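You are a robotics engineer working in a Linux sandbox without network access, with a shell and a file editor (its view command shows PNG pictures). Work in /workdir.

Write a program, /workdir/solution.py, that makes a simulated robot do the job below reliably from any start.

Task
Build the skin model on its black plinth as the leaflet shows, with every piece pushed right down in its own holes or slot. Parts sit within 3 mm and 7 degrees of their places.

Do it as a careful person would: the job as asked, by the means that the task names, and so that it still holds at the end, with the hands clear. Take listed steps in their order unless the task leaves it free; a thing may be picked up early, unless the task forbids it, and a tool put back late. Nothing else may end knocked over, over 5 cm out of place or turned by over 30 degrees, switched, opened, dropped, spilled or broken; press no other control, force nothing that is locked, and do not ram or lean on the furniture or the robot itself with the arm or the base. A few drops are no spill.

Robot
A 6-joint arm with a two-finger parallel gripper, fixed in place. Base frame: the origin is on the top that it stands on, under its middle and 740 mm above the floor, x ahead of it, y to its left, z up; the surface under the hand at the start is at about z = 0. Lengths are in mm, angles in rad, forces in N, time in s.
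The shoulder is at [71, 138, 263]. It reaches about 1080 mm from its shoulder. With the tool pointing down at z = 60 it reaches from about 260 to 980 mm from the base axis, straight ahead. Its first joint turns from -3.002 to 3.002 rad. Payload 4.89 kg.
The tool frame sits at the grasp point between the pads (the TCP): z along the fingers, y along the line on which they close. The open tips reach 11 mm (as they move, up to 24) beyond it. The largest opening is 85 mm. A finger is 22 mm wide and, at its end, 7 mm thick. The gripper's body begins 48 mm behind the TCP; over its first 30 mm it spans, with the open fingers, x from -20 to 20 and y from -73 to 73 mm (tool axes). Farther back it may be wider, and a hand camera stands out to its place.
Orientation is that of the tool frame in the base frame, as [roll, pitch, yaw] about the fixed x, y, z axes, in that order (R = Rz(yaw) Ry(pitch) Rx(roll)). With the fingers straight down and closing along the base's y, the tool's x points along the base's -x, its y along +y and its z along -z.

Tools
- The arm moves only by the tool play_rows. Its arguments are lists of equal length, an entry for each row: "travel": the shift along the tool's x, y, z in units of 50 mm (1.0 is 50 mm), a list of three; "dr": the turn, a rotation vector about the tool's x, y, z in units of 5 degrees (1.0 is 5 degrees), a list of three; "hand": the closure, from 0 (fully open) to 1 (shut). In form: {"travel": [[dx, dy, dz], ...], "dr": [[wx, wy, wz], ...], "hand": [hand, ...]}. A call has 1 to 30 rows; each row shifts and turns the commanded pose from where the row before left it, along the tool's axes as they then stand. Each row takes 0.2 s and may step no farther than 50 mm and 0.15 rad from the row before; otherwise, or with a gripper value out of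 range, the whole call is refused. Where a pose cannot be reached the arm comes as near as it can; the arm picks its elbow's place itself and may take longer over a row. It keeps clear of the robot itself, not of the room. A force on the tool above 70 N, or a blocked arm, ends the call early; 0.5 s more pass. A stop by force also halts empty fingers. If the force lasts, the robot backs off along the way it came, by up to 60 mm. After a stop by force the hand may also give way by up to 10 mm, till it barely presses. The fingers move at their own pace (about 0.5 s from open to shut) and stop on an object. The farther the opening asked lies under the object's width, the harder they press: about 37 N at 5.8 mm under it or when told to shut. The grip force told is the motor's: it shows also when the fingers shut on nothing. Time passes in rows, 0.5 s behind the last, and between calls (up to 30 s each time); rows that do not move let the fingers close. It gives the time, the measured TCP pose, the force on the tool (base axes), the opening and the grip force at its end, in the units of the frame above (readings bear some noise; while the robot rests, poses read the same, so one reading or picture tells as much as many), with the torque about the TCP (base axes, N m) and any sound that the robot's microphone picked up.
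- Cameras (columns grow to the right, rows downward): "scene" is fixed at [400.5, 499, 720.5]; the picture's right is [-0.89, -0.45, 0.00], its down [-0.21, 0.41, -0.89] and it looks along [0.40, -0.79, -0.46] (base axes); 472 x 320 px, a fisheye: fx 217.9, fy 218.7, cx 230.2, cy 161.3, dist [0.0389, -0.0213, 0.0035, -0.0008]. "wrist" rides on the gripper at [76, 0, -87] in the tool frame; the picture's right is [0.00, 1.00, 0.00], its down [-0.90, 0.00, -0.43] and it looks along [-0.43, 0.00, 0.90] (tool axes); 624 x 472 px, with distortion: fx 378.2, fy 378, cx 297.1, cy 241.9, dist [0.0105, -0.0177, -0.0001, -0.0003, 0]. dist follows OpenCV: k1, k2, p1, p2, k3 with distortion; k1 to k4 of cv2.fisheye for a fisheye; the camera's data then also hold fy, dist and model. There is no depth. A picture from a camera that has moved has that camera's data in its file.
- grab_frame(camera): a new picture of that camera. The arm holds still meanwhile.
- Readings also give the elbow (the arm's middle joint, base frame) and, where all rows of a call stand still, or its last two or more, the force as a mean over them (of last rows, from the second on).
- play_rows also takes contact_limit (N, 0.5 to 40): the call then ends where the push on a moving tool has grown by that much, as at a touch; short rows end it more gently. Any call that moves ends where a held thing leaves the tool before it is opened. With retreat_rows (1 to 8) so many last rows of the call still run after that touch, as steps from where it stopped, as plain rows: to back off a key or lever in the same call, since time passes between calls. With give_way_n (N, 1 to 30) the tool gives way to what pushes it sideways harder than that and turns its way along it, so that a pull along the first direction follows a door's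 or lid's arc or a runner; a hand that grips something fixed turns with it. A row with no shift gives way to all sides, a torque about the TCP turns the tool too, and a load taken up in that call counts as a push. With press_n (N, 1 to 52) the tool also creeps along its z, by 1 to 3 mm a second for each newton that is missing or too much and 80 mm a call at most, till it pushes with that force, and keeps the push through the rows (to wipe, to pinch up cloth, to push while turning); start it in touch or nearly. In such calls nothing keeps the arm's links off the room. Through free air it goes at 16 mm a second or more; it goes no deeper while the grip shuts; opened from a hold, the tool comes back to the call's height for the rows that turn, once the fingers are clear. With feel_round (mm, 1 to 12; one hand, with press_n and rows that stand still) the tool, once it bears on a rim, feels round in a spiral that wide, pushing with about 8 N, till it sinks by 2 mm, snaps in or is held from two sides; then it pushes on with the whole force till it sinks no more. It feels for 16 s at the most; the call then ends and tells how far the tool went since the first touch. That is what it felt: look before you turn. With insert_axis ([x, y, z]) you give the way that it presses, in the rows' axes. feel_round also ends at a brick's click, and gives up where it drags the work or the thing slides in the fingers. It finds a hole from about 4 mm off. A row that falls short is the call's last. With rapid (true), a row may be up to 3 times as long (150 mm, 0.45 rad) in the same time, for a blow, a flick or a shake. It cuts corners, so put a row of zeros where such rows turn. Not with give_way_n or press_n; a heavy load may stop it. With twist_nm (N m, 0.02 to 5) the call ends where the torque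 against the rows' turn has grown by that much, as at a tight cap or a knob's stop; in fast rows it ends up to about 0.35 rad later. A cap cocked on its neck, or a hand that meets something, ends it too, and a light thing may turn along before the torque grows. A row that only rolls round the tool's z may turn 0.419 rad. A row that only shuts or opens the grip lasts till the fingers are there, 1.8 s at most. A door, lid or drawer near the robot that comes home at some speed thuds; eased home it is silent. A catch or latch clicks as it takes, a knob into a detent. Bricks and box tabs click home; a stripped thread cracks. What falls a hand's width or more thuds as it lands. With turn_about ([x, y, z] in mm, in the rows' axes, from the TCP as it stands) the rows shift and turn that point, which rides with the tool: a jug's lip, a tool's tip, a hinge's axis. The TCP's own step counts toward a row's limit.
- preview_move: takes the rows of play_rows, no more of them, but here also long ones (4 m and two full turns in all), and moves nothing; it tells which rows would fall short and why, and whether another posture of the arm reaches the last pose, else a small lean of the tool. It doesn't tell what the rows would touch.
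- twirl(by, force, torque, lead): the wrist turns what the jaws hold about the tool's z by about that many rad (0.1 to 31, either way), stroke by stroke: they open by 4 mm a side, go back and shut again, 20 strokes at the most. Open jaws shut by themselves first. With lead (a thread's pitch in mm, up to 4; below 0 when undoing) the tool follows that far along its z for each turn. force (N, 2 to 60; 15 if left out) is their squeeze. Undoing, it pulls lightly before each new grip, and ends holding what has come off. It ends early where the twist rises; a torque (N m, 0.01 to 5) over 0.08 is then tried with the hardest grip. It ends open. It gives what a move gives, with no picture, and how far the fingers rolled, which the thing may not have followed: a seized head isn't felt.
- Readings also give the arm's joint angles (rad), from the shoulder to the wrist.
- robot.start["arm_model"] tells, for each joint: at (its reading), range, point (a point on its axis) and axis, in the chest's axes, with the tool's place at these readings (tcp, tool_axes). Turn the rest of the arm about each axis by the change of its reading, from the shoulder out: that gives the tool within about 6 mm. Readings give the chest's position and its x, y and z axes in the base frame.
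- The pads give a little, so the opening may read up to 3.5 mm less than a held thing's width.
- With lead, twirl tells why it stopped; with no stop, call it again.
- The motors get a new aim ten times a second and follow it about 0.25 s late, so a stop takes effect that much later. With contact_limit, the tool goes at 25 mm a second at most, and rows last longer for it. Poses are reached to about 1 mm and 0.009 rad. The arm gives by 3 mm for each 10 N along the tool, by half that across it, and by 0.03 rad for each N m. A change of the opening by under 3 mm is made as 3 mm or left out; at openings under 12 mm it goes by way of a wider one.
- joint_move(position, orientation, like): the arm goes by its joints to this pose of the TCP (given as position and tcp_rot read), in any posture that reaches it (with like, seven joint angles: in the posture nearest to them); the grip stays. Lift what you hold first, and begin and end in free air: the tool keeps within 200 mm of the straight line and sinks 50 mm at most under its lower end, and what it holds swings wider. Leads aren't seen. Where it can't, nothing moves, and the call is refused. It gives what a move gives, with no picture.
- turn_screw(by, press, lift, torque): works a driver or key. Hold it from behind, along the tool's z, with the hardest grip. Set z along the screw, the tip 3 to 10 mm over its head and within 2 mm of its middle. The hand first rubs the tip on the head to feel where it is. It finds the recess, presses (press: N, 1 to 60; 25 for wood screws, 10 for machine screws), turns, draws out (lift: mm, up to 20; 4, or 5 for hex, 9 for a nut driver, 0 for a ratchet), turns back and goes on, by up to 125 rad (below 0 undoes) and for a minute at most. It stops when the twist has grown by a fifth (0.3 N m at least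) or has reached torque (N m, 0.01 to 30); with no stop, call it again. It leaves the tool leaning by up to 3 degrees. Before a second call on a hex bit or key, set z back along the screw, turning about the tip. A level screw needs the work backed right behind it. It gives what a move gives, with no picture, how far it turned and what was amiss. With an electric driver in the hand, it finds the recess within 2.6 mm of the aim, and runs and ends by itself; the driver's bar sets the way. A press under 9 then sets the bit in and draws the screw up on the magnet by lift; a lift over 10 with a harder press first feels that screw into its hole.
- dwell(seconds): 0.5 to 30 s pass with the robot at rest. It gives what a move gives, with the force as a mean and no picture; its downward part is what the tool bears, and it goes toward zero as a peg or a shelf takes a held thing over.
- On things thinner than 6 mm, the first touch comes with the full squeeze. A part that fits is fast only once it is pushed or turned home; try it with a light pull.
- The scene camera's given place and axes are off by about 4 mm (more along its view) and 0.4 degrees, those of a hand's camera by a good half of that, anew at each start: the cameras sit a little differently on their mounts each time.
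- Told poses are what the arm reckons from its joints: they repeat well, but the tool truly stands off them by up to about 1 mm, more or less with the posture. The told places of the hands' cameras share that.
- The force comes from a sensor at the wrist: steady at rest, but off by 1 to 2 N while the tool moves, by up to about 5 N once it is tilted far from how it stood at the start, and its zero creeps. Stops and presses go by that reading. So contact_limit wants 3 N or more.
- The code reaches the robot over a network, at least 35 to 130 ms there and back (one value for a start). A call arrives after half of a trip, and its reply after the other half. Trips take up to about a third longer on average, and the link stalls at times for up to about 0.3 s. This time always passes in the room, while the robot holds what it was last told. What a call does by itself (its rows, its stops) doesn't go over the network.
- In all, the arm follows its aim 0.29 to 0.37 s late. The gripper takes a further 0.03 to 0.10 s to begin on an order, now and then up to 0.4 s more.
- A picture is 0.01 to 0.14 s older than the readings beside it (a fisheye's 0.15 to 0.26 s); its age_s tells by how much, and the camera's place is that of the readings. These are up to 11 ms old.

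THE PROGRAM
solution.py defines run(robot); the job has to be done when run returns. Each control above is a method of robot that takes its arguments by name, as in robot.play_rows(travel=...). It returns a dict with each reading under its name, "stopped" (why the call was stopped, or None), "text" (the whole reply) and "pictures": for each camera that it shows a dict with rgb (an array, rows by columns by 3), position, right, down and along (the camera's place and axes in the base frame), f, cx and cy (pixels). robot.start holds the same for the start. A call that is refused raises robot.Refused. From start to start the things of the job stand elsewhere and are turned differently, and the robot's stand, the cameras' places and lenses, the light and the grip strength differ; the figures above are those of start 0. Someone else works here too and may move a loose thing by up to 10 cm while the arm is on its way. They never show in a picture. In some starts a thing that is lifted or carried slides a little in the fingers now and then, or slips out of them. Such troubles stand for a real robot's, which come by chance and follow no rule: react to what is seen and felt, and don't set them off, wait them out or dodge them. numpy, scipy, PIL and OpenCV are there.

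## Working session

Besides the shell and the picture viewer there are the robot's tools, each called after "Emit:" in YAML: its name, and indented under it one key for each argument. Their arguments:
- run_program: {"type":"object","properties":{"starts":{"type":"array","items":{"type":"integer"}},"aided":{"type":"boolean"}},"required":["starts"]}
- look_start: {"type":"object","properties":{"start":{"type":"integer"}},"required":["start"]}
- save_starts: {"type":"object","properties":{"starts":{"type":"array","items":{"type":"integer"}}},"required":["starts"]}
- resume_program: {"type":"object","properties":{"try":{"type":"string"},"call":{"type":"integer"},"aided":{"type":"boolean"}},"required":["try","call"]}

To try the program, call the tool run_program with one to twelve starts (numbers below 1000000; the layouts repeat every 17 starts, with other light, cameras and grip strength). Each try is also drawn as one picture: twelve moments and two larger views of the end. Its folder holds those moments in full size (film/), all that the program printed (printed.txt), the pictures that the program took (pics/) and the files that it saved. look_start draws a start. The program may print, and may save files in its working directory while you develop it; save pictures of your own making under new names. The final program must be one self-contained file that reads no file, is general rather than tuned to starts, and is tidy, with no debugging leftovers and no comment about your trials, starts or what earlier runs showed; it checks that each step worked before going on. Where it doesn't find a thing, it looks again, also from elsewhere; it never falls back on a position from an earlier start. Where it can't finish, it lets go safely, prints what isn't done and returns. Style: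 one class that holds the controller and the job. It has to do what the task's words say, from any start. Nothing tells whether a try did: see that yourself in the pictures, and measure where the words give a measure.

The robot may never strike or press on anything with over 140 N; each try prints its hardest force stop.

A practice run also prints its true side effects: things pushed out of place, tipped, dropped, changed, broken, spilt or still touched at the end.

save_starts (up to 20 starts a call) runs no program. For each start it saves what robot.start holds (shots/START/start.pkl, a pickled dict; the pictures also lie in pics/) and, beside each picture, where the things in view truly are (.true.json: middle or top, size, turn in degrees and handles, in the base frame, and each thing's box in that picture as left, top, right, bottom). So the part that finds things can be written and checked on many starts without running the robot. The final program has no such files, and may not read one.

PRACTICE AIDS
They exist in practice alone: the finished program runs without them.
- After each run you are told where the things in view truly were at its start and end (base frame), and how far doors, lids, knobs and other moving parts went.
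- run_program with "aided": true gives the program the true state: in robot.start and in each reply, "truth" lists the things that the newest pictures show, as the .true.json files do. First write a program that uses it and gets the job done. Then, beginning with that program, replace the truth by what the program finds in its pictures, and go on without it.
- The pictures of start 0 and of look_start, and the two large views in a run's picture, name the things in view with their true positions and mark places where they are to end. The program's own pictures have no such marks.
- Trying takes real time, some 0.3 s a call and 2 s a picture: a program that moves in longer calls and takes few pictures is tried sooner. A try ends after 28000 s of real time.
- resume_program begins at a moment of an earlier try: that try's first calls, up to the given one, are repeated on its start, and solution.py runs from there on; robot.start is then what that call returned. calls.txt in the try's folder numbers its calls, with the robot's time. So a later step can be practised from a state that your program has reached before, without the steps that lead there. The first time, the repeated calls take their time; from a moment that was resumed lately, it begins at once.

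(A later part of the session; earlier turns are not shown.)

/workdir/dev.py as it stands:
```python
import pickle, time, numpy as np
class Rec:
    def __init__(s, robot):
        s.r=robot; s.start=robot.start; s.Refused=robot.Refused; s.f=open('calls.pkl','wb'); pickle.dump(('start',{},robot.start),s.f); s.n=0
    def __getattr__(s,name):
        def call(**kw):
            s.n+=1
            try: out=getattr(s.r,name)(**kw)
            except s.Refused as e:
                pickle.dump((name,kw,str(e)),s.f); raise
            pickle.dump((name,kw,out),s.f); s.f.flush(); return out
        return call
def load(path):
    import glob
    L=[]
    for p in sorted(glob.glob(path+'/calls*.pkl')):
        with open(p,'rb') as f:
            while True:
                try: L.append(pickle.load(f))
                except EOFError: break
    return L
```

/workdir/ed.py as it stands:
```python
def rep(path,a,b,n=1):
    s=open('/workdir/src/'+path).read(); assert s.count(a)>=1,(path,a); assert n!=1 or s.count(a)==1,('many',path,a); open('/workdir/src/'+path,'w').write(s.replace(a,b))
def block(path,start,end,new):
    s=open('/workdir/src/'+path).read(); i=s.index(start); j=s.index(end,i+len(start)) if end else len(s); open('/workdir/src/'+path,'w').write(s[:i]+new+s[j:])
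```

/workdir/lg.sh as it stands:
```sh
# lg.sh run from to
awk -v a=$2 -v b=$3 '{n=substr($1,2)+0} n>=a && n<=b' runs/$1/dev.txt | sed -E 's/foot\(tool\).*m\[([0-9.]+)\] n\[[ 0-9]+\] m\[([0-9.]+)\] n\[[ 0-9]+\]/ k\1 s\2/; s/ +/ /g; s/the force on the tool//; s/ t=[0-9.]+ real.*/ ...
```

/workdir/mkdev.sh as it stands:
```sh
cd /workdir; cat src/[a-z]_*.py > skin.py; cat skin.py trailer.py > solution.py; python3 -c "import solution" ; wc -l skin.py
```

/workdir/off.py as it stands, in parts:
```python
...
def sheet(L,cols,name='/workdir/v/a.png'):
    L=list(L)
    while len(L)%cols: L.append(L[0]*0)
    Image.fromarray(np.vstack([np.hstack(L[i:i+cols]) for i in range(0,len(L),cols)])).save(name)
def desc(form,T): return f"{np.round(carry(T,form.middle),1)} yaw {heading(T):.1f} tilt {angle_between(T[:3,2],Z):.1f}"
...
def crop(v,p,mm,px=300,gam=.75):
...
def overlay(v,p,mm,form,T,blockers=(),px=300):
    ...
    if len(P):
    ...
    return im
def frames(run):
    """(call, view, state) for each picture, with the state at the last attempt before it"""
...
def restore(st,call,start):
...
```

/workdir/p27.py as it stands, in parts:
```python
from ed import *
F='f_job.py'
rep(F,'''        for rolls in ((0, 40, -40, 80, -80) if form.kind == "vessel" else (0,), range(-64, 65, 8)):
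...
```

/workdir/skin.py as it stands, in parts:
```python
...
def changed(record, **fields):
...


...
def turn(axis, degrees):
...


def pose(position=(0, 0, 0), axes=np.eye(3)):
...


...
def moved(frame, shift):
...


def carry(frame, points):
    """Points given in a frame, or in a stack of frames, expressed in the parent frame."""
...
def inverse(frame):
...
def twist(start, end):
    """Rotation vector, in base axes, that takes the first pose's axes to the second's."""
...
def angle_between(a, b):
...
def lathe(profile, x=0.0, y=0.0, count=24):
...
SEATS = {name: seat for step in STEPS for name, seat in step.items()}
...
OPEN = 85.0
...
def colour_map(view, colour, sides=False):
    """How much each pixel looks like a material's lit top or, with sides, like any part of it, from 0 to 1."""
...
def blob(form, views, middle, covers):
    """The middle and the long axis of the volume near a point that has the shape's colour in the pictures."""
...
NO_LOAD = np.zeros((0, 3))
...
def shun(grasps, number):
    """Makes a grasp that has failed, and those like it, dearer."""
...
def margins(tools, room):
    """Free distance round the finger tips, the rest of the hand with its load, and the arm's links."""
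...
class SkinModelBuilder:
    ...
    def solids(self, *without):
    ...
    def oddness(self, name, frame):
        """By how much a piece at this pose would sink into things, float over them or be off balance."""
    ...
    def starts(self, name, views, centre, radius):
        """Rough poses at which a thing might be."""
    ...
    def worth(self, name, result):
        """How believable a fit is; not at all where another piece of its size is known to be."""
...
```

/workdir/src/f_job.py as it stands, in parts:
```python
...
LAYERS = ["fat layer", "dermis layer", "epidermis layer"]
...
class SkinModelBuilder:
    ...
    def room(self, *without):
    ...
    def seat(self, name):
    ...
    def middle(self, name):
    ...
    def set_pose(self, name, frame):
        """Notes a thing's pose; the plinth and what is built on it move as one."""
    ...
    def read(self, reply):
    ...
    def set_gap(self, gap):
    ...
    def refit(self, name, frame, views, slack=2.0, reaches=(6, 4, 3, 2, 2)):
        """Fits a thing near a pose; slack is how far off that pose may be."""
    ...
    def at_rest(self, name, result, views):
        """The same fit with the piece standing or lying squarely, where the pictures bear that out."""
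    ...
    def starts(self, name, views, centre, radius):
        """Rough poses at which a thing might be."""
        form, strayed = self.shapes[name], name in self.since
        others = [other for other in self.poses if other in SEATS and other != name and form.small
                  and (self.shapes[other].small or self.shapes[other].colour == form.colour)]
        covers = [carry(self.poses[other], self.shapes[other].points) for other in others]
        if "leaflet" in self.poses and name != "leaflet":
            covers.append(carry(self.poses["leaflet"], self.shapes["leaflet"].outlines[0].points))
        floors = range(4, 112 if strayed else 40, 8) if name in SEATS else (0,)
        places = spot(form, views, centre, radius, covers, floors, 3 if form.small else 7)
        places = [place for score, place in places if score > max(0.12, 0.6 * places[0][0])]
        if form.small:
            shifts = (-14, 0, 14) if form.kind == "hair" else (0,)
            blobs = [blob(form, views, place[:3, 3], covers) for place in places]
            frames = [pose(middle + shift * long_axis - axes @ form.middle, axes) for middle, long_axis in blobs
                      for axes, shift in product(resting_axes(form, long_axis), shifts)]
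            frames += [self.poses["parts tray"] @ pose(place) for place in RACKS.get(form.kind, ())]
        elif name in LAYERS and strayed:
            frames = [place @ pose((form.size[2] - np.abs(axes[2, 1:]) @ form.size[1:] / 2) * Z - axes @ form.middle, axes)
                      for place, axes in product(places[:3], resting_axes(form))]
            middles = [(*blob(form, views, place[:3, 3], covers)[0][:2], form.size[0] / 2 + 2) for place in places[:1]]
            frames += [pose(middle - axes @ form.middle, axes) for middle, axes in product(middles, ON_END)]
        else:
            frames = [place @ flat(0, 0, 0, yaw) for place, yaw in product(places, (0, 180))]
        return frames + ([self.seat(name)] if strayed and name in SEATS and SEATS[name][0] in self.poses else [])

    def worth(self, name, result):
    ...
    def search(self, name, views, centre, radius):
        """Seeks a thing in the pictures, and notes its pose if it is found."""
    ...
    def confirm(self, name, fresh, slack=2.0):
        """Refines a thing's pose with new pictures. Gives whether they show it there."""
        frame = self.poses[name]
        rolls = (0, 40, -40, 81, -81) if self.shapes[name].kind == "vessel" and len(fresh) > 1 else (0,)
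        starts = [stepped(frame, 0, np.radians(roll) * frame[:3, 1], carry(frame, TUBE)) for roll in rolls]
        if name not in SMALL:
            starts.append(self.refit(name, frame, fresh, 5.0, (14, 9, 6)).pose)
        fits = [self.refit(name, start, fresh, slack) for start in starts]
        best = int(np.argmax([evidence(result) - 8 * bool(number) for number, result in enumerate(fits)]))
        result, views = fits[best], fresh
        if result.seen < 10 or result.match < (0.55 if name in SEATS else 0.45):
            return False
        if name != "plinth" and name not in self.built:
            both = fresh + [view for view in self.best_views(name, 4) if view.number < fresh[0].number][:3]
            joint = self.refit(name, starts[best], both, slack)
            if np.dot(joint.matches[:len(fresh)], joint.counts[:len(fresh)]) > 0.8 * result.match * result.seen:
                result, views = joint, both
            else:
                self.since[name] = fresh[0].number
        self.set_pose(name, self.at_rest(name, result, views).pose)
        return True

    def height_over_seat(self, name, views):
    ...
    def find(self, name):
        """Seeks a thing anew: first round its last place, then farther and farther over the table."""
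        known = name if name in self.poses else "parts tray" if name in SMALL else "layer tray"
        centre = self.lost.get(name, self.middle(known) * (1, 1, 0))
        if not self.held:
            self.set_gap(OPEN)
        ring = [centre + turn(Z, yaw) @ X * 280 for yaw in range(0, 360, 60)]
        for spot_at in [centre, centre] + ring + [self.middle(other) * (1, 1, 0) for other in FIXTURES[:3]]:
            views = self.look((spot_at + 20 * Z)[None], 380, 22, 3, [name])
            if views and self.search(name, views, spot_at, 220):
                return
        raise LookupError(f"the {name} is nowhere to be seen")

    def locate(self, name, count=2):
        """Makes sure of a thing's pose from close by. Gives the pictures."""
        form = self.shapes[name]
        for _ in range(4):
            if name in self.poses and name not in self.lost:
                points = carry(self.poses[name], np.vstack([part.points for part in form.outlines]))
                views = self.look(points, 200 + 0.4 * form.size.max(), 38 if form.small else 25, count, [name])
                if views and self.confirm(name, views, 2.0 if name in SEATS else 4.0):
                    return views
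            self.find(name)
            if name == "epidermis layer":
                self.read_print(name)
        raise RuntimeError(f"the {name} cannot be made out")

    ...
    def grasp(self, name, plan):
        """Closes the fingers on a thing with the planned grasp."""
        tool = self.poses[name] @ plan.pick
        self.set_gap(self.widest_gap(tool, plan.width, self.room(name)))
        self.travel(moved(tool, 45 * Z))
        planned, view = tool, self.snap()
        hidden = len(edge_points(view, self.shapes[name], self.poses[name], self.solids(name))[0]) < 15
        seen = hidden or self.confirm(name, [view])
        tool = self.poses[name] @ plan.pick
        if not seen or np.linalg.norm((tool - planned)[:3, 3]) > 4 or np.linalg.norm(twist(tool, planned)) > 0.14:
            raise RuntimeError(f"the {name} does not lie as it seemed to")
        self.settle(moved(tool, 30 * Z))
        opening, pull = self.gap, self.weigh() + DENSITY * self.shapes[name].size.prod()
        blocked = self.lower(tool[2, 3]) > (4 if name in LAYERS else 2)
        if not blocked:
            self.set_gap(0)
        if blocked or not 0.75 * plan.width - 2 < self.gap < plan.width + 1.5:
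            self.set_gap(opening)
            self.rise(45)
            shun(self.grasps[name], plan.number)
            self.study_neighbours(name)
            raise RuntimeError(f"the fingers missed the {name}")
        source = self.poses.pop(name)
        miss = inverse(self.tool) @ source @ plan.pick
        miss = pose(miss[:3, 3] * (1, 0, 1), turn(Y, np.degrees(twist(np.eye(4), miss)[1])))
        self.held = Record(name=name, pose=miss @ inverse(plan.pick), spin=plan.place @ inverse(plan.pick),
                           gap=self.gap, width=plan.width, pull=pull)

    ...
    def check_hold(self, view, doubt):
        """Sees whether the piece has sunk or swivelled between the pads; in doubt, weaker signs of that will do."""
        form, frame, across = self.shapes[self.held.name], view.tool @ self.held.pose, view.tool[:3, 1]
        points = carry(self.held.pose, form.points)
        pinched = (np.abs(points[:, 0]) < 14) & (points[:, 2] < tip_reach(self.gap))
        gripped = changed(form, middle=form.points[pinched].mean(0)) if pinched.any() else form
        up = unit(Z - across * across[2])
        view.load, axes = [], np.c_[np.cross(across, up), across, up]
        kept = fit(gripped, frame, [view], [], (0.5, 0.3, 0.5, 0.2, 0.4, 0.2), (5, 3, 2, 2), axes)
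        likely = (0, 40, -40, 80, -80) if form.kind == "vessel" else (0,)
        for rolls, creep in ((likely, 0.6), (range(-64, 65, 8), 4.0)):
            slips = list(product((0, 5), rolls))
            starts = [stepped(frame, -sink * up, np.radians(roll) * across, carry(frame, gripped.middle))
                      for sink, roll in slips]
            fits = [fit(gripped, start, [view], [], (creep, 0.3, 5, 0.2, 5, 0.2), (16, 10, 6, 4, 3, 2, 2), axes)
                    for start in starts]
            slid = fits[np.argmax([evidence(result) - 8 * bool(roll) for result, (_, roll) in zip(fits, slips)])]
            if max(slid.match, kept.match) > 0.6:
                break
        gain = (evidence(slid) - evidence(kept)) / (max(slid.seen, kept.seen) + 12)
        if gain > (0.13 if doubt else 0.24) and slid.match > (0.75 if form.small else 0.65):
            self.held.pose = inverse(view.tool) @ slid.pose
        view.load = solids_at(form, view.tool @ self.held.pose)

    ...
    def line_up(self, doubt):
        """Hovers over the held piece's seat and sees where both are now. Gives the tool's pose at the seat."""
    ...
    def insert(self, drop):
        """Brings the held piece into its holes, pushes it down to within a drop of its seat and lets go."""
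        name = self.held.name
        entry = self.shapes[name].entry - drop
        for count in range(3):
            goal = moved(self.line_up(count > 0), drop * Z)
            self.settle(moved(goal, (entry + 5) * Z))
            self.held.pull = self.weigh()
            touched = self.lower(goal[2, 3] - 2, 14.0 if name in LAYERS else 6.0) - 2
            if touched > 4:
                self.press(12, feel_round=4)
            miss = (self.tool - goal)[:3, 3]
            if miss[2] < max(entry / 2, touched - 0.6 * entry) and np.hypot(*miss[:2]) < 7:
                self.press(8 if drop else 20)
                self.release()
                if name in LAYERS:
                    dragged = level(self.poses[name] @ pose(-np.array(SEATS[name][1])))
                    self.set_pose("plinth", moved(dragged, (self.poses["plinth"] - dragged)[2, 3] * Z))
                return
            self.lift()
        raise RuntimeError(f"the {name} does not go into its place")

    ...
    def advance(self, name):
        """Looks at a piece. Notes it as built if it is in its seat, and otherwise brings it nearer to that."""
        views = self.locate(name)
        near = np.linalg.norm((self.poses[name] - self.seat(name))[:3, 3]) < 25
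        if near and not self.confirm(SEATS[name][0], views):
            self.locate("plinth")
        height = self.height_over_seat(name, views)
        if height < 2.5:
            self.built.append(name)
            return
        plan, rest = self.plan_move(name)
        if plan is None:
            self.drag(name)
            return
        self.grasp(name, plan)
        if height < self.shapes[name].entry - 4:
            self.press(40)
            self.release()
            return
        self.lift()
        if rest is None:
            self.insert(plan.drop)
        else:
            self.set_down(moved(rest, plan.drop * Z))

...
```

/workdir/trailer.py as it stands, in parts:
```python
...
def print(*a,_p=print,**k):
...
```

```bash
cd /workdir && cat > p28.py <<'EOF'
from ed import *
F='f_job.py'
rep(F,'''        if gain > (0.13 if doubt else 0.24) and slid.match > (0.75 if form.small else 0.65):
''','''        tipped = not form.small and np.linalg.norm(twist(frame, slid.pose)) > 0.03
        if gain > (0 if tipped else 0.13 if doubt else 0.24) and slid.match > (0.75 if form.small else 0.65):
''')
# 1
rep(F,'''            goal = moved(self.line_up(count > 0), drop * Z)
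''','''            goal = moved(self.line_up(count > 0), drop * Z)
            if margins(goal[None], changed(self.room(), load=NO_LOAD)).min() < -4:
                raise RuntimeError(f"the {name} has turned too far in the fingers")
''')
rep(F,"np.hypot(*miss[:2]) < 7:","np.hypot(*miss[:2]) < (15 if name in LAYERS else 7):")
# 2
rep(F,'''        centre = self.lost.get(name, self.middle(known) * (1, 1, 0))
        if not self.held:
            self.set_gap(OPEN)
''','''        centre = self.lost.setdefault(name, self.middle(known) * (1, 1, 0))
        if self.held and self.held.name in LAYERS:
            raise RuntimeError(f"the {name} cannot be seen past the {self.held.name}")
        if not self.held:
            self.set_gap(OPEN)
''')
rep(F,'''        views = self.locate(name)
        near =''','''        if "plinth" in self.lost:
            self.locate("plinth")
        views = self.locate(name)
        near =''')
# 5
rep(F,'''            raise RuntimeError(f"the {name} does not lie as it seemed to")
''','''            if not seen:
                self.lost[name] = self.middle(name) * (1, 1, 0)
                shun(self.grasps[name], plan.number)
            raise RuntimeError(f"the {name} does not lie as it seemed to")
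''')
EOF
python3 p28.py && sh mkdev.sh && python3 t36.py > o36_new.txt; diff o36_after.txt o36_new.txt; sh lg.sh 025_start1003 800 960 200
```

```text
1736 skin.py
1c1
< 11 226 oil gland [ 0.  -0.7  0.1] -> = tilt 0->0/0 k0.42 n39 s0.48 n38
---
> 11 226 oil gland [ 0.  -0.7  0.1] -> = tilt 0->0/0 k0.42 n39 s0.66 n37
18a19
> 20 96 dermis layer [-0.2  0.2  2.5] -> [ 0.3 -1.2  0.8] tilt 0->3/3 k0.69 n237 s0.79 n245
22c23
< 24 305 oil gland [ 0.  -0.1 -0.8] -> = tilt 0->0/0 k0.43 n32 s0.44 n31
---
> 24 305 oil gland [ 0.  -0.1 -0.8] -> = tilt 0->0/0 k0.43 n32 s0.46 n30
[802] confirm second hair True v234 [673. 172.1 55.7] yaw 45.1 tilt 3.5 d[ 0.13 -0.15 1.66] r[-0.15 -0. 0. ] m[0.92 0.95 0.91 0.91] n[55 53 27 26] 
[806] confirm second hair True v235 [673. 172.2 55.9] yaw 45.1 tilt 3.5 d[0.05 0.02 0.2 ] r[0. 0.01 0. ] m[0.81 0.95 0.91 0.92] n[34 53 55 28] 
[808] settle [-0.3 -0.14 0.62] [ 0.12 -0.05 0.11] 
[810] lower left -1.3 F [-0.5 0.1 0.8] 
[811] grasp second hair gap 8.1 lean 11 cost 1.1 tool [ 0.6 2.2 84.5] yaw -105.0 tilt 165.0 (11s)
[813] weigh -0.40 over 0.24 
[815] weigh 0.07 over 0.71 
[817] check_hold second hair -> v236 gap 8.1 k 0.77 s 0.74 
[817] confirm epidermis layer True v236 [565.6 94. 94.5] yaw -43.5 tilt 0.0 d[ 0.25 0.06 -0.05] r[ 0. 0. -0.32] m[0.85] n[106] 
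[818] settle [ 0.5 0.1 -0.08] [ 0.12 -0.03 0.03] 
[819] weigh -1.09 over -0.45 
[820] rows {'contact_limit': 6.0} z 130.5 F [0.3, -0.6, 1.5] gap 8.1 | row 16:  changed b [ 0. -0.1 -59.6]
[820] lower left 1.4 F [ 0.3 -0.6 1.5] (6s)
[821] rows {'press_n': 20} z 130.3 F [-2.1, -0.8, 19.8] gap 8.1 | [ 1.2 -0.3 -0.2]
[824] release second hair d[-0.8 0.52 0.02] r[0.05 0.08 0.03] (6s)
[828] confirm second hair True v238 [556.2 85.4 100.4] yaw -133.4 tilt 0.2 d[ 0.67 -0.88 -0.15] r[-0. -0.27 -0. ] m[0.92 0.97] n[38 44] 
[828] confirm epidermis layer True v238 [565.2 94. 94.7] yaw -42.9 tilt 0.0 d[-0.29 -0.26 0.19] r[-0. 0. 0.59] m[0.91 0.86] n[129 132] 
[828] height_over_seat second hair -0.3 v238 m [np.float64(0.94), np.float64(0.94), np.float64(0.95)] n 81 mid [-0.5 0.7 -0.3]
[832] confirm third hair True v240 [720.6 224.6 55.9] yaw 44.9 tilt 8.7 d[2.48 1.7 1.79] r[ 8.17 -3.61 0. ] m[0.46 0.73 0.06 0.18 0.48] n[60 48 31 33 75] 
[835] confirm third hair True v241 [721.4 222.7 56.3] yaw 45.0 tilt 6.8 d[-1.51 -3.38 0.71] r[-1.68 0.86 0. ] m[0.74 0.95 0.89] n[57 40 58] 
[838] settle [ 0.26 0.37 -0.07] [0.06 0.14 0.03] 
[840] lower left 0.9 F [ 0.2 -0.8 0.7] 
[841] grasp third hair gap 8.1 lean 7 cost 1.0 tool [ 0. 0. 84.8] yaw 60.0 tilt 180.0 (8s)
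[843] weigh -0.58 over 0.03 
[845] weigh -0.65 over -0.04 
[847] check_hold third hair -> v242 gap 8.1 k 0.71 s 0.71 
[847] confirm epidermis layer True v242 [565.2 93.9 94.6] yaw -43.0 tilt 0.0 d[ 0.06 -0.01 -0.16] r[ 0. -0. -0.13] m[0.76] n[140] 
[848] settle [-0.38 -0.26 0.64] [0.07 0.12 0.29] 
[849] weigh -0.73 over -0.12 
[850] rows {'contact_limit': 6.0} z 186.7 F [0.0, -0.1, 1.8] gap 8.1 | row 4:  changed by [ 0.5 0. -6.4]
[850] lower left 55.3 F [ 0. -0.1 1.8] 
[851] rows {'press_n': 12, 'feel_round': 4} z 184.5 F [-2.2, -0.5, 5.8] gap 8.1 | [ 0.7 -0.4 -2.2]
[854] weigh -0.46 over 0.27 
[856] weigh -0.45 over 0.28 
[858] check_hold third hair -> v243 gap 8.1 k 0.73 s 0.73 
[858] confirm epidermis layer True v243 [564.8 94.8 94.4] yaw -43.4 tilt 0.0 d[-0.87 0.35 -0.21] r[-0. -0. -0.43] m[0.76] n[145] 
[861] settle [ 0.03 0.06 -0.16] [-0.12 -0.18 0.15] 
[862] weigh -0.37 over 0.36 
[863] rows {'contact_limit': 6.0} z 184.2 F [-0.4, -0.8, 1.3] gap 8.1 | row 5:  changed by [-0.5 -0.1 -7.8]
[863] lower left 53.0 F [-0.4 -0.8 1.3] 
[864] rows {'press_n': 12, 'feel_round': 4} z 129.8 F [0.1, -1.0, 1.9] gap 8.1 | row 5: it sank and bears again, or is h [ 1.4 -2.8 -54.4]
[866] rows {'press_n': 20} z 128.6 F [-2.3, 0.1, 18.6] gap 8.1 | [ 1. 0. -2.]
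[869] release third hair d[-1.77 -1.93 -4.55] r[-0.05 -0.47 -0.37] (5s)
[873] confirm third hair True v245 [576. 64.7 100.1] yaw 76.2 tilt 1.7 d[0.62 1.72 4.31] r[ 1.36 -0.59 -0. ] m[0.99 0.97] n[37 43] 
[873] confirm epidermis layer True v245 [564.9 92.6 94.6] yaw -42.9 tilt 0.0 d[ 1.54 -1.49 0.25] r[0. 0. 0.55] m[0.87 0.88] n[132 119] 
[873] height_over_seat third hair -0.4 v245 m [np.float64(0.97), np.float64(0.97), np.float64(0.98)] n 80 mid [ 1.5 0. -0.4]
[877] confirm epidermis tab True v247 [743.4 194.5 21.4] yaw 44.2 tilt 5.8 d[-1. 2.46 -0.92] r[ 6.85 1.08 -1.4 ] m[0.53 0.66 0.26 0.93 0.55] n[61 57 33 48 82] 
[880] confirm epidermis tab True v248 [742.2 192.6 20.8] yaw 41.2 tilt 5.9 d[-3.33 -1.4 -0.6 ] r[-2.71 3.43 -3.26] m[0.42 0.27 0.55 0.62] n[82 33 81 62] 
[882] settle [-0.42 -0.15 0.59] [ 0.14 -0.1 -0.11] 
[884] lower left -0.6 F [0.1 0. 0.9] 
[885] grasp epidermis tab gap 47.3 lean 9 cost 2.1 tool [ 0. 7.2 39.2] yaw 90.0 tilt 170.0 (9s)
[887] weigh -0.15 over 0.24 
[889] weigh -0.02 over 0.37 
[891] check_hold epidermis tab -> v249 gap 47.3 k 0.50 s 0.55 
[891] confirm plinth True v249 [606.7 24.8 48.9] yaw -43.4 tilt 0.0 d[-0.64 0.11 0.05] r[-0.15 0.09 -0.3 ] m[0.89] n[251] 
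[895] settle [ 0.35 -0.19 -0.78] [ 0.02 -0.07 -0.1 ] (4s)
[896] weigh -0.98 over -0.59 
[897] rows {'contact_limit': 6.0} z 67.4 F [-0.3, -0.5, 0.8] gap 46.3 | row 4:  changed by [-0.2 0.2 -5.1]
[897] lower left 13.1 F [-0.3 -0.5 0.8] 
[898] rows {'press_n': 12, 'feel_round': 4} z 53.2 F [-0.8, -0.6, 1.2] gap 46.0 | row 5: it sank and bears again, or is h [ 3.6 4.9 -14.2]
[900] rows {'press_n': 20} z 53.0 F [-5.4, 0.1, 19.5] gap 46.0 | [ 0.1 -0.2 -0.2]
[903] release epidermis tab d[ 0.4 -7.52 -2.81] r[-1.95 -0.37 -0.02] (4s)
[907] confirm epidermis tab True v251 [524.1 52. 30.7] yaw 137.1 tilt 2.6 d[ 1.07 -0.77 -1.92] r[ 0.74 -1.91 0.43] m[0.68 0.56] n[62 58] 
[907] confirm plinth True v251 [606.7 24.9 48.9] yaw -43.5 tilt 0.0 d[-0.08 0.07 -0.04] r[-0. 0.01 -0.07] m[0.93 0.95] n[207 153] 
[907] height_over_seat epidermis tab inf v251 m [np.float64(0.34), np.float64(0.63), np.float64(0.63)] n 123 mid [-0.6 7.8 -4.7]
[910] confirm epidermis tab False v252 [524.1 52. 30.7] yaw 137.1 tilt 2.6 d[-0. -0. -0.] r[ 0. -0. 0.] m[0.45] n[74] 
[910] PRINT Trouble: the epidermis tab does not lie as it seemed to.
[914] confirm epidermis tab True v254 [524.1 52.1 30.8] yaw 136.1 tilt 2.3 d[-0.24 -0.34 0.06] r[-0.61 0.91 -0.98] m[0.69 0.55 0.19 0.57] n[62 58 72 58] 
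[914] confirm plinth True v254 [606.8 24.7 49. ] yaw -43.5 tilt 0.0 d[ 0.14 -0.09 0.16] r[-0. -0. -0.] m[0.91 0.93] n[202 154] 
[914] height_over_seat epidermis tab inf v254 m [np.float64(0.37), np.float64(0.63), np.float64(0.63)] n 125 mid [-0.8 8. -4.8]
[917] confirm epidermis tab False v255 [524.1 52.1 30.8] yaw 136.1 tilt 2.3 d[-0. 0. -0.] r[-0. 0. 0.] m[0.47] n[74] 
[917] PRINT Trouble: the epidermis tab does not lie as it seemed to.
[921] confirm epidermis tab True v257 [524.2 52.3 30.6] yaw 135.8 tilt 2.2 d[-0.09 -0.25 -0.19] r[-0.26 0.62 -0.2 ] m[0.68 0.53 0.17 0.21 0.68] n[60 58 72 72 60] 
[921] confirm plinth True v257 [606.7 25. 48.9] yaw -43.5 tilt 0.0 d[-0.24 0.19 -0.14] r[0. 0. 0.01] m[0.91 0.94] n[204 154] 
[921] height_over_seat epidermis tab inf v257 m [np.float64(0.24), np.float64(0.63), np.float64(0.61)] n 123 mid [-0.7 8.1 -4.8]
[924] confirm epidermis tab False v258 [524.2 52.3 30.6] yaw 135.8 tilt 2.2 d[ 0. -0. -0.] r[-0. -0. 0.] m[0.46] n[75] 
[924] PRINT Trouble: the epidermis tab does not lie as it seemed to.
[928] confirm epidermis tab True v260 [524.7 52.7 31. ] yaw 134.5 tilt 5.1 d[-0.81 -1.56 0.4 ] r[-2.83 2.13 -1.18] m[0.56 0.56 0.28 0.28 0.28] n[62 60 72 72 72] 
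[928] confirm plinth True v260 [606.7 24.9 49. ] yaw -43.5 tilt 0.0 d[ 0.04 -0.05 0.06] r[-0. 0.01 -0.02] m[0.91 0.94] n[203 156] 
[928] height_over_seat epidermis tab inf v260 m [np.float64(0.38), np.float64(0.6), np.float64(0.58)] n 119 mid [-0.6 8.7 -4.5]
[931] confirm epidermis tab False v261 [524.7 52.7 31. ] yaw 134.5 tilt 5.1 d[0. 0. 0.] r[-0. 0. -0.] m[0.38] n[74] 
[931] PRINT Trouble: the epidermis tab does not lie as it seemed to.
[935] confirm epidermis tab True v263 [525. 52.8 30.8] yaw 134.0 tilt 6.7 d[-0.39 -0.71 -0.24] r[-1.37 0.94 -0.41] m[0.45 0.5 0.29 0.3 0.32] n[62 60 72 72 72] 
[935] confirm plinth True v263 [606.7 24.9 48.7] yaw -43.5 tilt 0.0 d[ 0.08 -0.03 -0.29] r[ 0. -0.01 -0.02] m[0.92 0.95] n[203 153] 
[935] height_over_seat epidermis tab inf v263 m [np.float64(0.19), np.float64(0.59), np.float64(0.58)] n 119 mid [-0.5 9. -4.4]
[938] confirm epidermis tab False v264 [525. 52.8 30.8] yaw 134.0 tilt 6.7 d[ 0. 0. -0.] r[-0. 0. 0.] m[0.48] n[78] 
[938] PRINT Trouble: the epidermis tab does not lie as it seemed to.
[942] confirm epidermis tab True v266 [525.1 52.9 30.6] yaw 133.6 tilt 7.8 d[-0.24 -0.39 -0.13] r[-1.01 0.56 -0.4 ] m[0.46 0.47 0.3 0.31 0.38] n[62 60 72 72 72] 
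[942] confirm plinth True v266 [606.7 24.7 48.8] yaw -43.5 tilt 0.0 d[ 0.07 -0.12 0.11] r[-0. 0. -0.] m[0.91 0.94] n[204 156] 
[942] height_over_seat epidermis tab inf v266 m [np.float64(0.33), np.float64(0.6), np.float64(0.6)] n 121 mid [-0.5 9.2 -4.6]
[945] confirm epidermis tab False v267 [525.1 52.9 30.6] yaw 133.6 tilt 7.8 d[ 0. -0. -0.] r[ 0. -0. 0.] m[0.46] n[78] 
[945] PRINT Trouble: the epidermis tab does not lie as it seemed to.
[949] confirm epidermis tab True v269 [524.2 52.1 30.6] yaw 135.6 tilt 1.6 d[0.82 3.02 0.27] r[ 5.78 -2.36 1.89] m[0.44 0.47 0.31 0.31 0.38] n[61 61 72 72 72] 
[949] confirm plinth True v269 [606.6 24.9 48.9] yaw -43.5 tilt 0.0 d[-0.14 0.06 0.13] r[-0. 0. 0.03] m[0.92 0.92] n[203 160] 
[949] height_over_seat epidermis tab inf v269 m [np.float64(0.38), np.float64(0.61), np.float64(0.62)] n 125 mid [-0.6 8. -4.8]
[952] confirm epidermis tab False v270 [524.2 52.1 30.6] yaw 135.6 tilt 1.6 d[ 0. 0. -0.] r[-0. -0. 0.] m[0.44] n[72] 
[952] PRINT Trouble: the epidermis tab does not lie as it seemed to.
[956] confirm epidermis tab True v272 [524.2 52.2 30.5] yaw 135.9 tilt 1.5 d[ 0.36 -0.05 -0.11] r[ 0.03 -0.84 0.26] m[0.69 0.56 0.18 0.66] n[60 58 72 61] 
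[956] confirm plinth True v272 [606.7 24.9 48.8] yaw -43.5 tilt 0.0 d[ 0.03 0.1 -0.08] r[ 0. -0. 0.] m[0.93 0.94] n[201 155] 
[956] height_over_seat epidermis tab inf v272 m [np.float64(0.35), np.float64(0.64), np.float64(0.64)] n 121 mid [-0.7 8. -4.8]
[959] confirm epidermis tab False v273 [524.2 52.2 30.5] yaw 135.9 tilt 1.5 d[ 0. 0. -0.] r[-0. 0. -0.] m[0.47] n[78] 
[959] PRINT Trouble: the epidermis tab does not lie as it seemed to.
```

```bash
cd /workdir && cat > p29.py <<'EOF'
from ed import *
F='f_job.py'
rep(F,'''        """Refines a thing's pose with new pictures. Gives whether they show it there."""''','''        """Refines a thing's pose with new pictures. Gives how well they show it there, or zero if they do not."""''')
rep(F,'''        result, views = fits[best], fresh
        if result.seen < 10 or result.match < (0.55 if name in SEATS else 0.45):
            return False
''','''        result, views, match = fits[best], fresh, fits[best].match
        if result.seen < 10 or match < (0.45 if name == "leaflet" else 0.55):
            return 0.0
''')
rep(F,'''> 0.8 * result.match * result.seen:''','''> 0.8 * match * result.seen:''')
rep(F,'''        self.set_pose(name, self.at_rest(name, result, views).pose)
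        return True
''','''        self.set_pose(name, self.at_rest(name, result, views).pose)
        return match
''')
rep(F,'''                if views and self.confirm(name, views, 2.0 if name in SEATS else 4.0):
                    return views
''','''                match = self.confirm(name, views, 2.0 if name in SEATS else 4.0) if views else 0.0
                if form.small and 0 < match < 0.75:
                    self.search(name, views, self.middle(name), 30)
                if match:
                    return views
''')
rep(F,'''        return frames + ([self.seat(name)] if strayed and name in SEATS and SEATS[name][0] in self.poses else [])
''','''        if strayed and name in SEATS and SEATS[name][0] in self.poses:
            frames.append(self.seat(name))
        return frames + ([self.poses[name]] if name in self.poses else [])
''')
EOF
python3 p29.py && sh mkdev.sh; ls runs | grep -E "^02[0-5]" | tr '\n' ' '
cat > t67.py <<'EOF'
from off import *
import sys,re,glob
from multiprocessing import Pool
def job(run):
    out=[]
    try: V,st,start=frames(run)
    except Exception as e: return []
    lines=open(f'runs/{run}/dev.txt').read().split('\n')
    for c,s in st.items():
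        if not s['step'].startswith('advance'): continue
        n=s['step'][8:]
        if n in LAYERS or n in s['lost'] or n not in s['poses']: continue
        vs=[v for v in V if v.call>c][:2]
        ln=[l for l in lines if l.startswith(f'[{vs[-1].call}] confirm {n} ')] if len(vs)==2 else []
        if not ln: continue
        b=restore(st,c,start); b.views=[]; m=b.confirm(n,vs)
        if 0<m<0.8:
            T=b.poses[n].copy(); form=b.shapes[n]; t=time.time(); ok=b.search(n,vs,b.middle(n),30); U=b.poses[n]
            d=np.linalg.norm(carry(T,form.middle)-carry(U,form.middle)); a=angle_between(T[:3,2],U[:3,2])
            r=b.refit(n,U,vs)
            tr=[x for x in (vs[-1].truth or [])]; e=''
            if tr:
                x=min(tr,key=lambda x:np.linalg.norm(x['centre']-carry(T,form.middle))); e=f"err {np.linalg.norm(x['centre']-carry(T,form.middle)):.1f} -> {np.linalg.norm(x['centre']-carry(U,form.middle)):.1f} tilt {x['tilt']}"
            out.append(f"{run} {vs[-1].call} {n} m{m:.2f} {ok} -> m{r.match:.2f} d{d:.1f} a{a:.0f} tilt {angle_between(T[:3,2],Z):.0f}->{angle_between(U[:3,2],Z):.0f} {e} {time.time()-t:.0f}s")
        for v in vs: v.maps.clear()
    return out
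runs=sorted(r[5:] for r in glob.glob('runs/02[2-5]_*'))
with Pool(4) as p:
    for o in p.imap(job,runs):
        for l in o: print(l,flush=True)
EOF
nproc; timeout 560 python3 t67.py
```

```text
1741 skin.py
020_start34 020_start40 020_start42 020_start43 020_start44 020_start45 020_start49 020_start50 023_start45 023_start50 023_start54 023_start56 023_start59 023_start61 023_start69 023_start72 023_start96 024_start45 024_start50 024_start56 024_start59 024_start61 024_start69 024_start72 025_start1003 025_start1004 025_start1005 025_start1006 025_start1007 025_start1008 025_start1009 025_start1010 2
024_start45 613 second hair m0.75 False -> m0.86 d0.0 a0 tilt 0->0 err 0.9 -> 0.9 tilt 0 0s
024_start56 497 oil gland m0.75 True -> m0.74 d0.0 a0 tilt 0->0 err 1.0 -> 1.0 tilt 0 0s
024_start56 530 nerve ending m0.79 True -> m0.79 d0.0 a0 tilt 0->0 err 1.7 -> 1.7 tilt 0 2s
024_start56 644 first hair m0.58 False -> m0.57 d0.0 a0 tilt 1->1 err 2.9 -> 2.9 tilt 180 1s
024_start56 1003 fat tab m0.72 True -> m0.80 d0.2 a0 tilt 90->90 err 1.6 -> 1.7 tilt 90 3s
024_start56 1027 fat tab m0.60 True -> m0.77 d0.1 a0 tilt 90->90 err 1.5 -> 1.4 tilt 90 3s
024_start56 1049 fat tab m0.72 True -> m0.82 d0.1 a0 tilt 90->90 err 1.0 -> 1.0 tilt 90 3s
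024_start56 1101 fat tab m0.74 True -> m0.83 d0.2 a0 tilt 90->90 err 1.2 -> 1.4 tilt 90 1s
024_start56 1125 fat tab m0.67 True -> m0.81 d0.2 a0 tilt 90->90 err 1.2 -> 1.0 tilt 90 3s
024_start56 1153 epidermis tab m0.63 False -> m0.63 d0.0 a0 tilt 2->2 err 1.5 -> 1.5 tilt 0 3s
024_start59 585 nerve ending m0.76 True -> m0.76 d0.0 a0 tilt 0->0 err 1.3 -> 1.3 tilt 0 1s
025_start1003 518 vein m0.66 True -> m0.81 d2.9 a7 tilt 15->10  3s
025_start1003 629 oil gland m0.75 True -> m0.75 d0.0 a0 tilt 0->0  2s
025_start1003 747 sweat gland m0.77 True -> m0.94 d0.6 a0 tilt 0->0  2s
025_start1003 877 epidermis tab m0.63 True -> m0.82 d4.9 a16 tilt 4->12  1s
025_start1003 907 epidermis tab m0.62 True -> m0.61 d0.2 a1 tilt 3->2  5s
025_start1003 914 epidermis tab m0.64 True -> m0.63 d0.0 a0 tilt 2->2  5s
025_start1003 921 epidermis tab m0.62 True -> m0.62 d0.1 a0 tilt 2->2  6s
025_start1003 928 epidermis tab m0.59 True -> m0.60 d0.0 a0 tilt 2->2  5s
025_start1003 935 epidermis tab m0.59 True -> m0.60 d0.0 a0 tilt 1->1  5s
025_start1003 942 epidermis tab m0.59 True -> m0.59 d0.1 a1 tilt 2->1  5s
025_start1003 949 epidermis tab m0.61 True -> m0.62 d0.1 a1 tilt 2->1  5s
025_start1003 956 epidermis tab m0.65 True -> m0.65 d0.1 a1 tilt 2->2  4s
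025_start1003 963 epidermis tab m0.58 True -> m0.58 d0.0 a0 tilt 2->2  5s
025_start1004 155 artery m0.75 True -> m0.75 d0.0 a0 tilt 0->0  3s
025_start1004 295 oil gland m0.79 True -> m0.78 d0.1 a0 tilt 90->90  1s
025_start1004 355 nerve ending m0.72 True -> m0.70 d0.0 a0 tilt 0->0  2s
025_start1005 306 nerve ending m0.74 True -> m0.74 d0.0 a0 tilt 0->0  1s
025_start1006 270 oil gland m0.78 True -> m0.79 d0.0 a0 tilt 0->0  2s
025_start1006 326 nerve ending m0.71 True -> m0.72 d0.0 a0 tilt 0->0  2s
025_start1007 361 sweat gland m0.80 True -> m0.80 d0.1 a0 tilt 90->90  2s
025_start1008 241 oil gland m0.68 True -> m0.68 d0.9 a5 tilt 0->5  3s
025_start1009 230 mole m0.66 True -> m0.66 d0.3 a3 tilt 34->35  2s
025_start1009 346 nerve ending m0.78 True -> m0.78 d0.0 a0 tilt 0->0  2s
025_start1010 324 sweat gland m0.72 True -> m0.70 d0.1 a0 tilt 90->90  1s
```

```bash
cd /workdir && cat > t68.py <<'EOF'
from off import *
import skin
run='025_start1003'; V,st,start=frames(run); n='epidermis tab'
b=restore(st,904,start); form=b.shapes[n]; vs=[v for v in V if v.call>903][:3]; b.views=[]
b.confirm(n,vs[:2]); T=b.poses[n]; c=b.middle(n)
ims=[overlay(v,c,80,form,T,b.solids(n)) for v in vs]+[crop(v,c,80)[0] for v in vs]
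for views in (vs[:2],vs):
    fr=b.starts(n,views,c,30); print(len(fr))
    rough=[b.refit(n,f,views,8.0,(11,7,4)) for f in fr]
    rough.sort(key=lambda r:-r.match)
    for r in rough[:7]:
        f=b.refit(n,r.pose,views,5.0); print(desc(form,f.pose),f"{r.match:.2f} {f.match:.2f} n{f.seen:.0f} w{b.worth(n,r):.2f} {b.worth(n,f):.2f} odd {b.oddness(n,f.pose):.1f}")
print(b.seat(n)[:3,3])
sheet(ims,3)
EOF
rm -f v/a.png; python3 t68.py
```

```text
149
[524.2  52.1  30.6] yaw 136.4 tilt 2.0 0.63 0.62 n120 w0.53 0.53 odd 0.1
[509.3  41.5  57.3] yaw 139.7 tilt 14.4 0.29 0.31 n173 w-0.00 0.06 odd 7.2
[509.3  41.5  57.3] yaw -40.3 tilt 14.4 0.29 0.31 n173 w-0.00 0.06 odd 7.2
[526.2  30.4  51.1] yaw -52.4 tilt 5.8 0.25 0.29 n138 w0.18 0.22 odd 1.2
[526.2  30.4  51.1] yaw 127.6 tilt 5.8 0.25 0.29 n138 w0.18 0.22 odd 1.2
[508.1  41.1  61.5] yaw -47.9 tilt 10.7 0.24 0.33 n175 w-0.18 -0.03 odd 10.9
[508.1  41.1  61.5] yaw 132.1 tilt 10.7 0.24 0.33 n175 w-0.18 -0.03 odd 10.9
149
[524.1  52.3  30.6] yaw 135.9 tilt 2.3 0.48 0.46 n192 w0.42 0.41 odd 0.1
[529.4  44.3  36.9] yaw 150.0 tilt 127.7 0.34 0.37 n250 w0.31 0.34 odd 0.0
[531.2  44.6  36.4] yaw -57.7 tilt 58.6 0.29 0.37 n260 w0.24 0.33 odd 0.4
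[530.7  44.7  36.3] yaw -42.5 tilt 85.3 0.27 0.31 n288 w0.25 0.27 odd 0.4
[520.8  47.9  38.2] yaw -50.3 tilt 17.3 0.27 0.41 n214 w0.25 0.30 odd 2.6
[525.8  42.7  42.2] yaw -64.9 tilt 59.7 0.26 0.29 n264 w0.14 0.17 odd 3.0
[524.4  44.   42.3] yaw 154.8 tilt 121.8 0.26 0.35 n254 w0.15 0.23 odd 3.3
[519.15  45.67  17.42]
```

View /workdir/v/a.png

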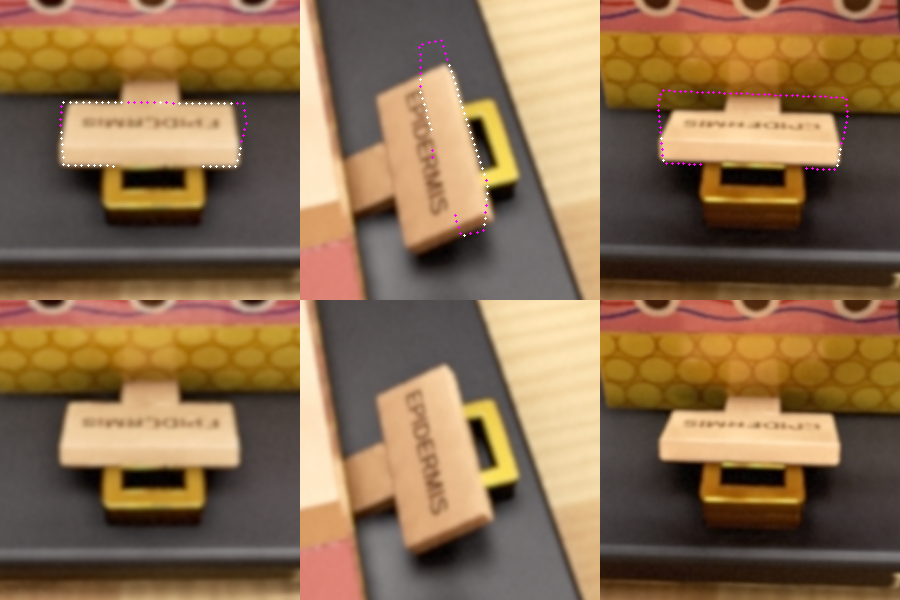

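```bash
cd /workdir && cat > t69.py <<'EOF'
from off import *
import skin
run='025_start1003'; V,st,start=frames(run); n='epidermis tab'
b=restore(st,904,start); form=b.shapes[n]; vs=[v for v in V if v.call>903][:3]; b.views=[]
b.confirm(n,vs[:2]); T=b.poses[n]; c=b.middle(n)
fr=b.starts(n,vs[:2],c,30); print(np.unique(np.round([carry(f,form.middle) for f in fr],1),axis=0))
P=b.poses['plinth']; print(carry(inverse(P),c))
R=[]
for y,z,tilt in product((-32,-26,-20),(25,30,35),(60,75,90)):
  for sg in (1,-1):
    axes=P[:3,:3]@turn(X,sg*tilt); f=pose(carry(P,(-78,y,z))-axes@form.middle,axes)
    r=b.refit(n,f,vs,8.0,(11,7,4)); r=b.refit(n,r.pose,vs,5.0); R.append(r)
R.sort(key=lambda r:-r.match)
for f in R[:5]: print(desc(form,f.pose),f"{f.match:.2f} {np.round(f.matches,2)} n{f.seen:.0f} w {b.worth(n,f):.2f} odd {b.oddness(n,f.pose):.1f}")
ims=[overlay(v,c,80,form,R[0].pose,b.solids(n)) for v in vs]
for v in vs:
    im,M=crop(v,c,80); ims.append(cv2.warpAffine(np.dstack([(255*colour_map(v,'beige',s)).astype(np.uint8) for s in (False,True,True)]),M,(300,300)))
sheet(ims,3)
EOF
rm -f v/a.png; python3 t69.py
```

```text
[[457.7  64.1 129.8]
 [505.3  34.6  74.8]
 [519.1  45.7  35.4]
 [523.6  34.   54.9]
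 [524.1  52.   30.7]
 [698.  149.1  21.4]
 [743.9 195.2  21.4]
 [789.8 241.2  21.4]]
[-78.77 -37.03  31.29]
[532.2  60.5  27.9] yaw -44.4 tilt 65.1 0.90 [0.88 0.84 0.97] n254 w 0.84 odd 0.0
[532.1  60.4  27.8] yaw -44.4 tilt 64.8 0.90 [0.88 0.83 0.98] n253 w 0.83 odd 0.0
[532.1  60.5  27.9] yaw -44.4 tilt 64.9 0.90 [0.88 0.83 0.97] n254 w 0.83 odd 0.0
[532.1  60.5  27.8] yaw -44.4 tilt 64.9 0.90 [0.88 0.82 0.98] n253 w 0.83 odd 0.0
[532.1  60.5  27.8] yaw -44.4 tilt 64.9 0.90 [0.88 0.83 0.97] n253 w 0.83 odd 0.0
```

View /workdir/v/a.png

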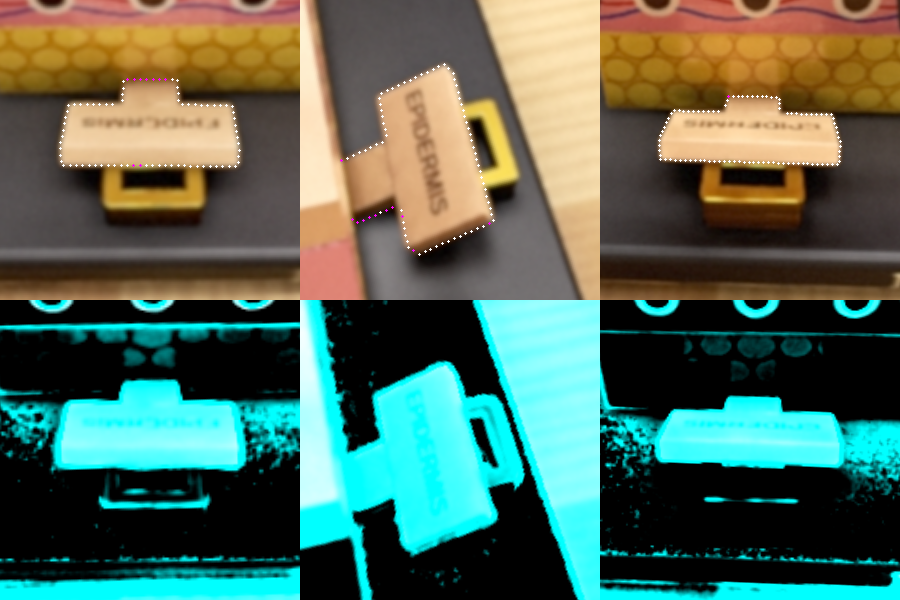

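```bash
cd /workdir && cat > p30.py <<'EOF'
from ed import *
F='f_job.py'
rep(F,'''            blobs = [blob(form, views, place[:3, 3], covers) for place in places]
''','''            blobs = [blob(form, views, place[:3, 3], covers) for place in places]
            if name in self.poses:
                blobs += [(self.middle(name) + step, self.poses[name][:3, 2]) for step in lathe([(10, 0)], count=6)]
''')
EOF
python3 p30.py && sh mkdev.sh; timeout 570 python3 t67.py
```

```text
1743 skin.py
024_start45 613 second hair m0.75 True -> m0.59 d18.5 a0 tilt 0->1 err 0.9 -> 18.2 tilt 0 1s
024_start56 497 oil gland m0.75 True -> m0.74 d0.0 a0 tilt 0->0 err 1.0 -> 1.0 tilt 0 5s
024_start56 530 nerve ending m0.79 True -> m0.78 d0.1 a0 tilt 0->0 err 1.7 -> 1.6 tilt 0 7s
024_start56 644 first hair m0.58 True -> m0.63 d5.6 a1 tilt 1->2 err 2.9 -> 8.5 tilt 180 2s
024_start56 1003 fat tab m0.72 True -> m0.80 d0.2 a0 tilt 90->90 err 1.6 -> 1.7 tilt 90 10s
024_start56 1027 fat tab m0.60 True -> m0.77 d0.1 a0 tilt 90->90 err 1.5 -> 1.4 tilt 90 10s
024_start56 1049 fat tab m0.72 True -> m0.82 d0.1 a0 tilt 90->90 err 1.0 -> 1.0 tilt 90 12s
024_start56 1101 fat tab m0.74 True -> m0.83 d0.2 a0 tilt 90->90 err 1.2 -> 1.4 tilt 90 7s
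024_start56 1125 fat tab m0.67 True -> m0.81 d0.2 a0 tilt 90->90 err 1.2 -> 1.0 tilt 90 11s
024_start56 1153 epidermis tab m0.63 True -> m0.58 d18.6 a27 tilt 2->26 err 1.5 -> 19.4 tilt 0 12s
024_start59 585 nerve ending m0.76 True -> m0.76 d0.0 a0 tilt 0->0 err 1.3 -> 1.3 tilt 0 7s
025_start1003 518 vein m0.66 True -> m0.81 d2.9 a7 tilt 15->10  9s
025_start1003 629 oil gland m0.75 True -> m0.75 d0.0 a0 tilt 0->0  5s
025_start1003 747 sweat gland m0.77 True -> m0.94 d0.6 a0 tilt 0->0  7s
025_start1003 877 epidermis tab m0.63 True -> m0.82 d5.0 a16 tilt 4->13  8s
025_start1003 907 epidermis tab m0.62 True -> m0.87 d12.0 a65 tilt 3->67  12s
025_start1003 914 epidermis tab m0.64 True -> m0.89 d11.9 a63 tilt 2->64  14s
025_start1003 921 epidermis tab m0.62 True -> m0.90 d11.8 a65 tilt 2->66  13s
025_start1003 928 epidermis tab m0.59 True -> m0.87 d11.8 a64 tilt 2->66  10s
025_start1003 935 epidermis tab m0.59 True -> m0.86 d11.8 a65 tilt 1->67  13s
025_start1003 942 epidermis tab m0.59 True -> m0.87 d11.8 a65 tilt 2->67  12s
025_start1003 949 epidermis tab m0.61 True -> m0.89 d11.8 a63 tilt 2->65  13s
025_start1003 956 epidermis tab m0.65 True -> m0.87 d11.9 a65 tilt 2->67  7s
025_start1003 963 epidermis tab m0.58 True -> m0.86 d11.7 a65 tilt 2->67  11s
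025_start1004 155 artery m0.75 True -> m0.75 d0.0 a0 tilt 0->0  10s
025_start1004 295 oil gland m0.79 True -> m0.78 d0.1 a0 tilt 90->90  7s
025_start1004 355 nerve ending m0.72 True -> m0.70 d0.0 a0 tilt 0->0  6s
025_start1005 306 nerve ending m0.74 True -> m0.74 d0.0 a0 tilt 0->0  7s
025_start1006 270 oil gland m0.78 True -> m0.79 d0.0 a0 tilt 0->0  7s
025_start1006 326 nerve ending m0.71 True -> m0.72 d0.0 a0 tilt 0->0  7s
025_start1007 361 sweat gland m0.80 True -> m0.80 d0.1 a0 tilt 90->90  6s
025_start1008 241 oil gland m0.68 True -> m0.68 d0.9 a5 tilt 0->5  8s
025_start1009 230 mole m0.66 True -> m0.66 d0.3 a3 tilt 34->35  5s
025_start1009 346 nerve ending m0.78 True -> m0.80 d0.0 a0 tilt 0->0  4s
025_start1010 324 sweat gland m0.72 True -> m0.70 d0.1 a0 tilt 90->90  5s
```

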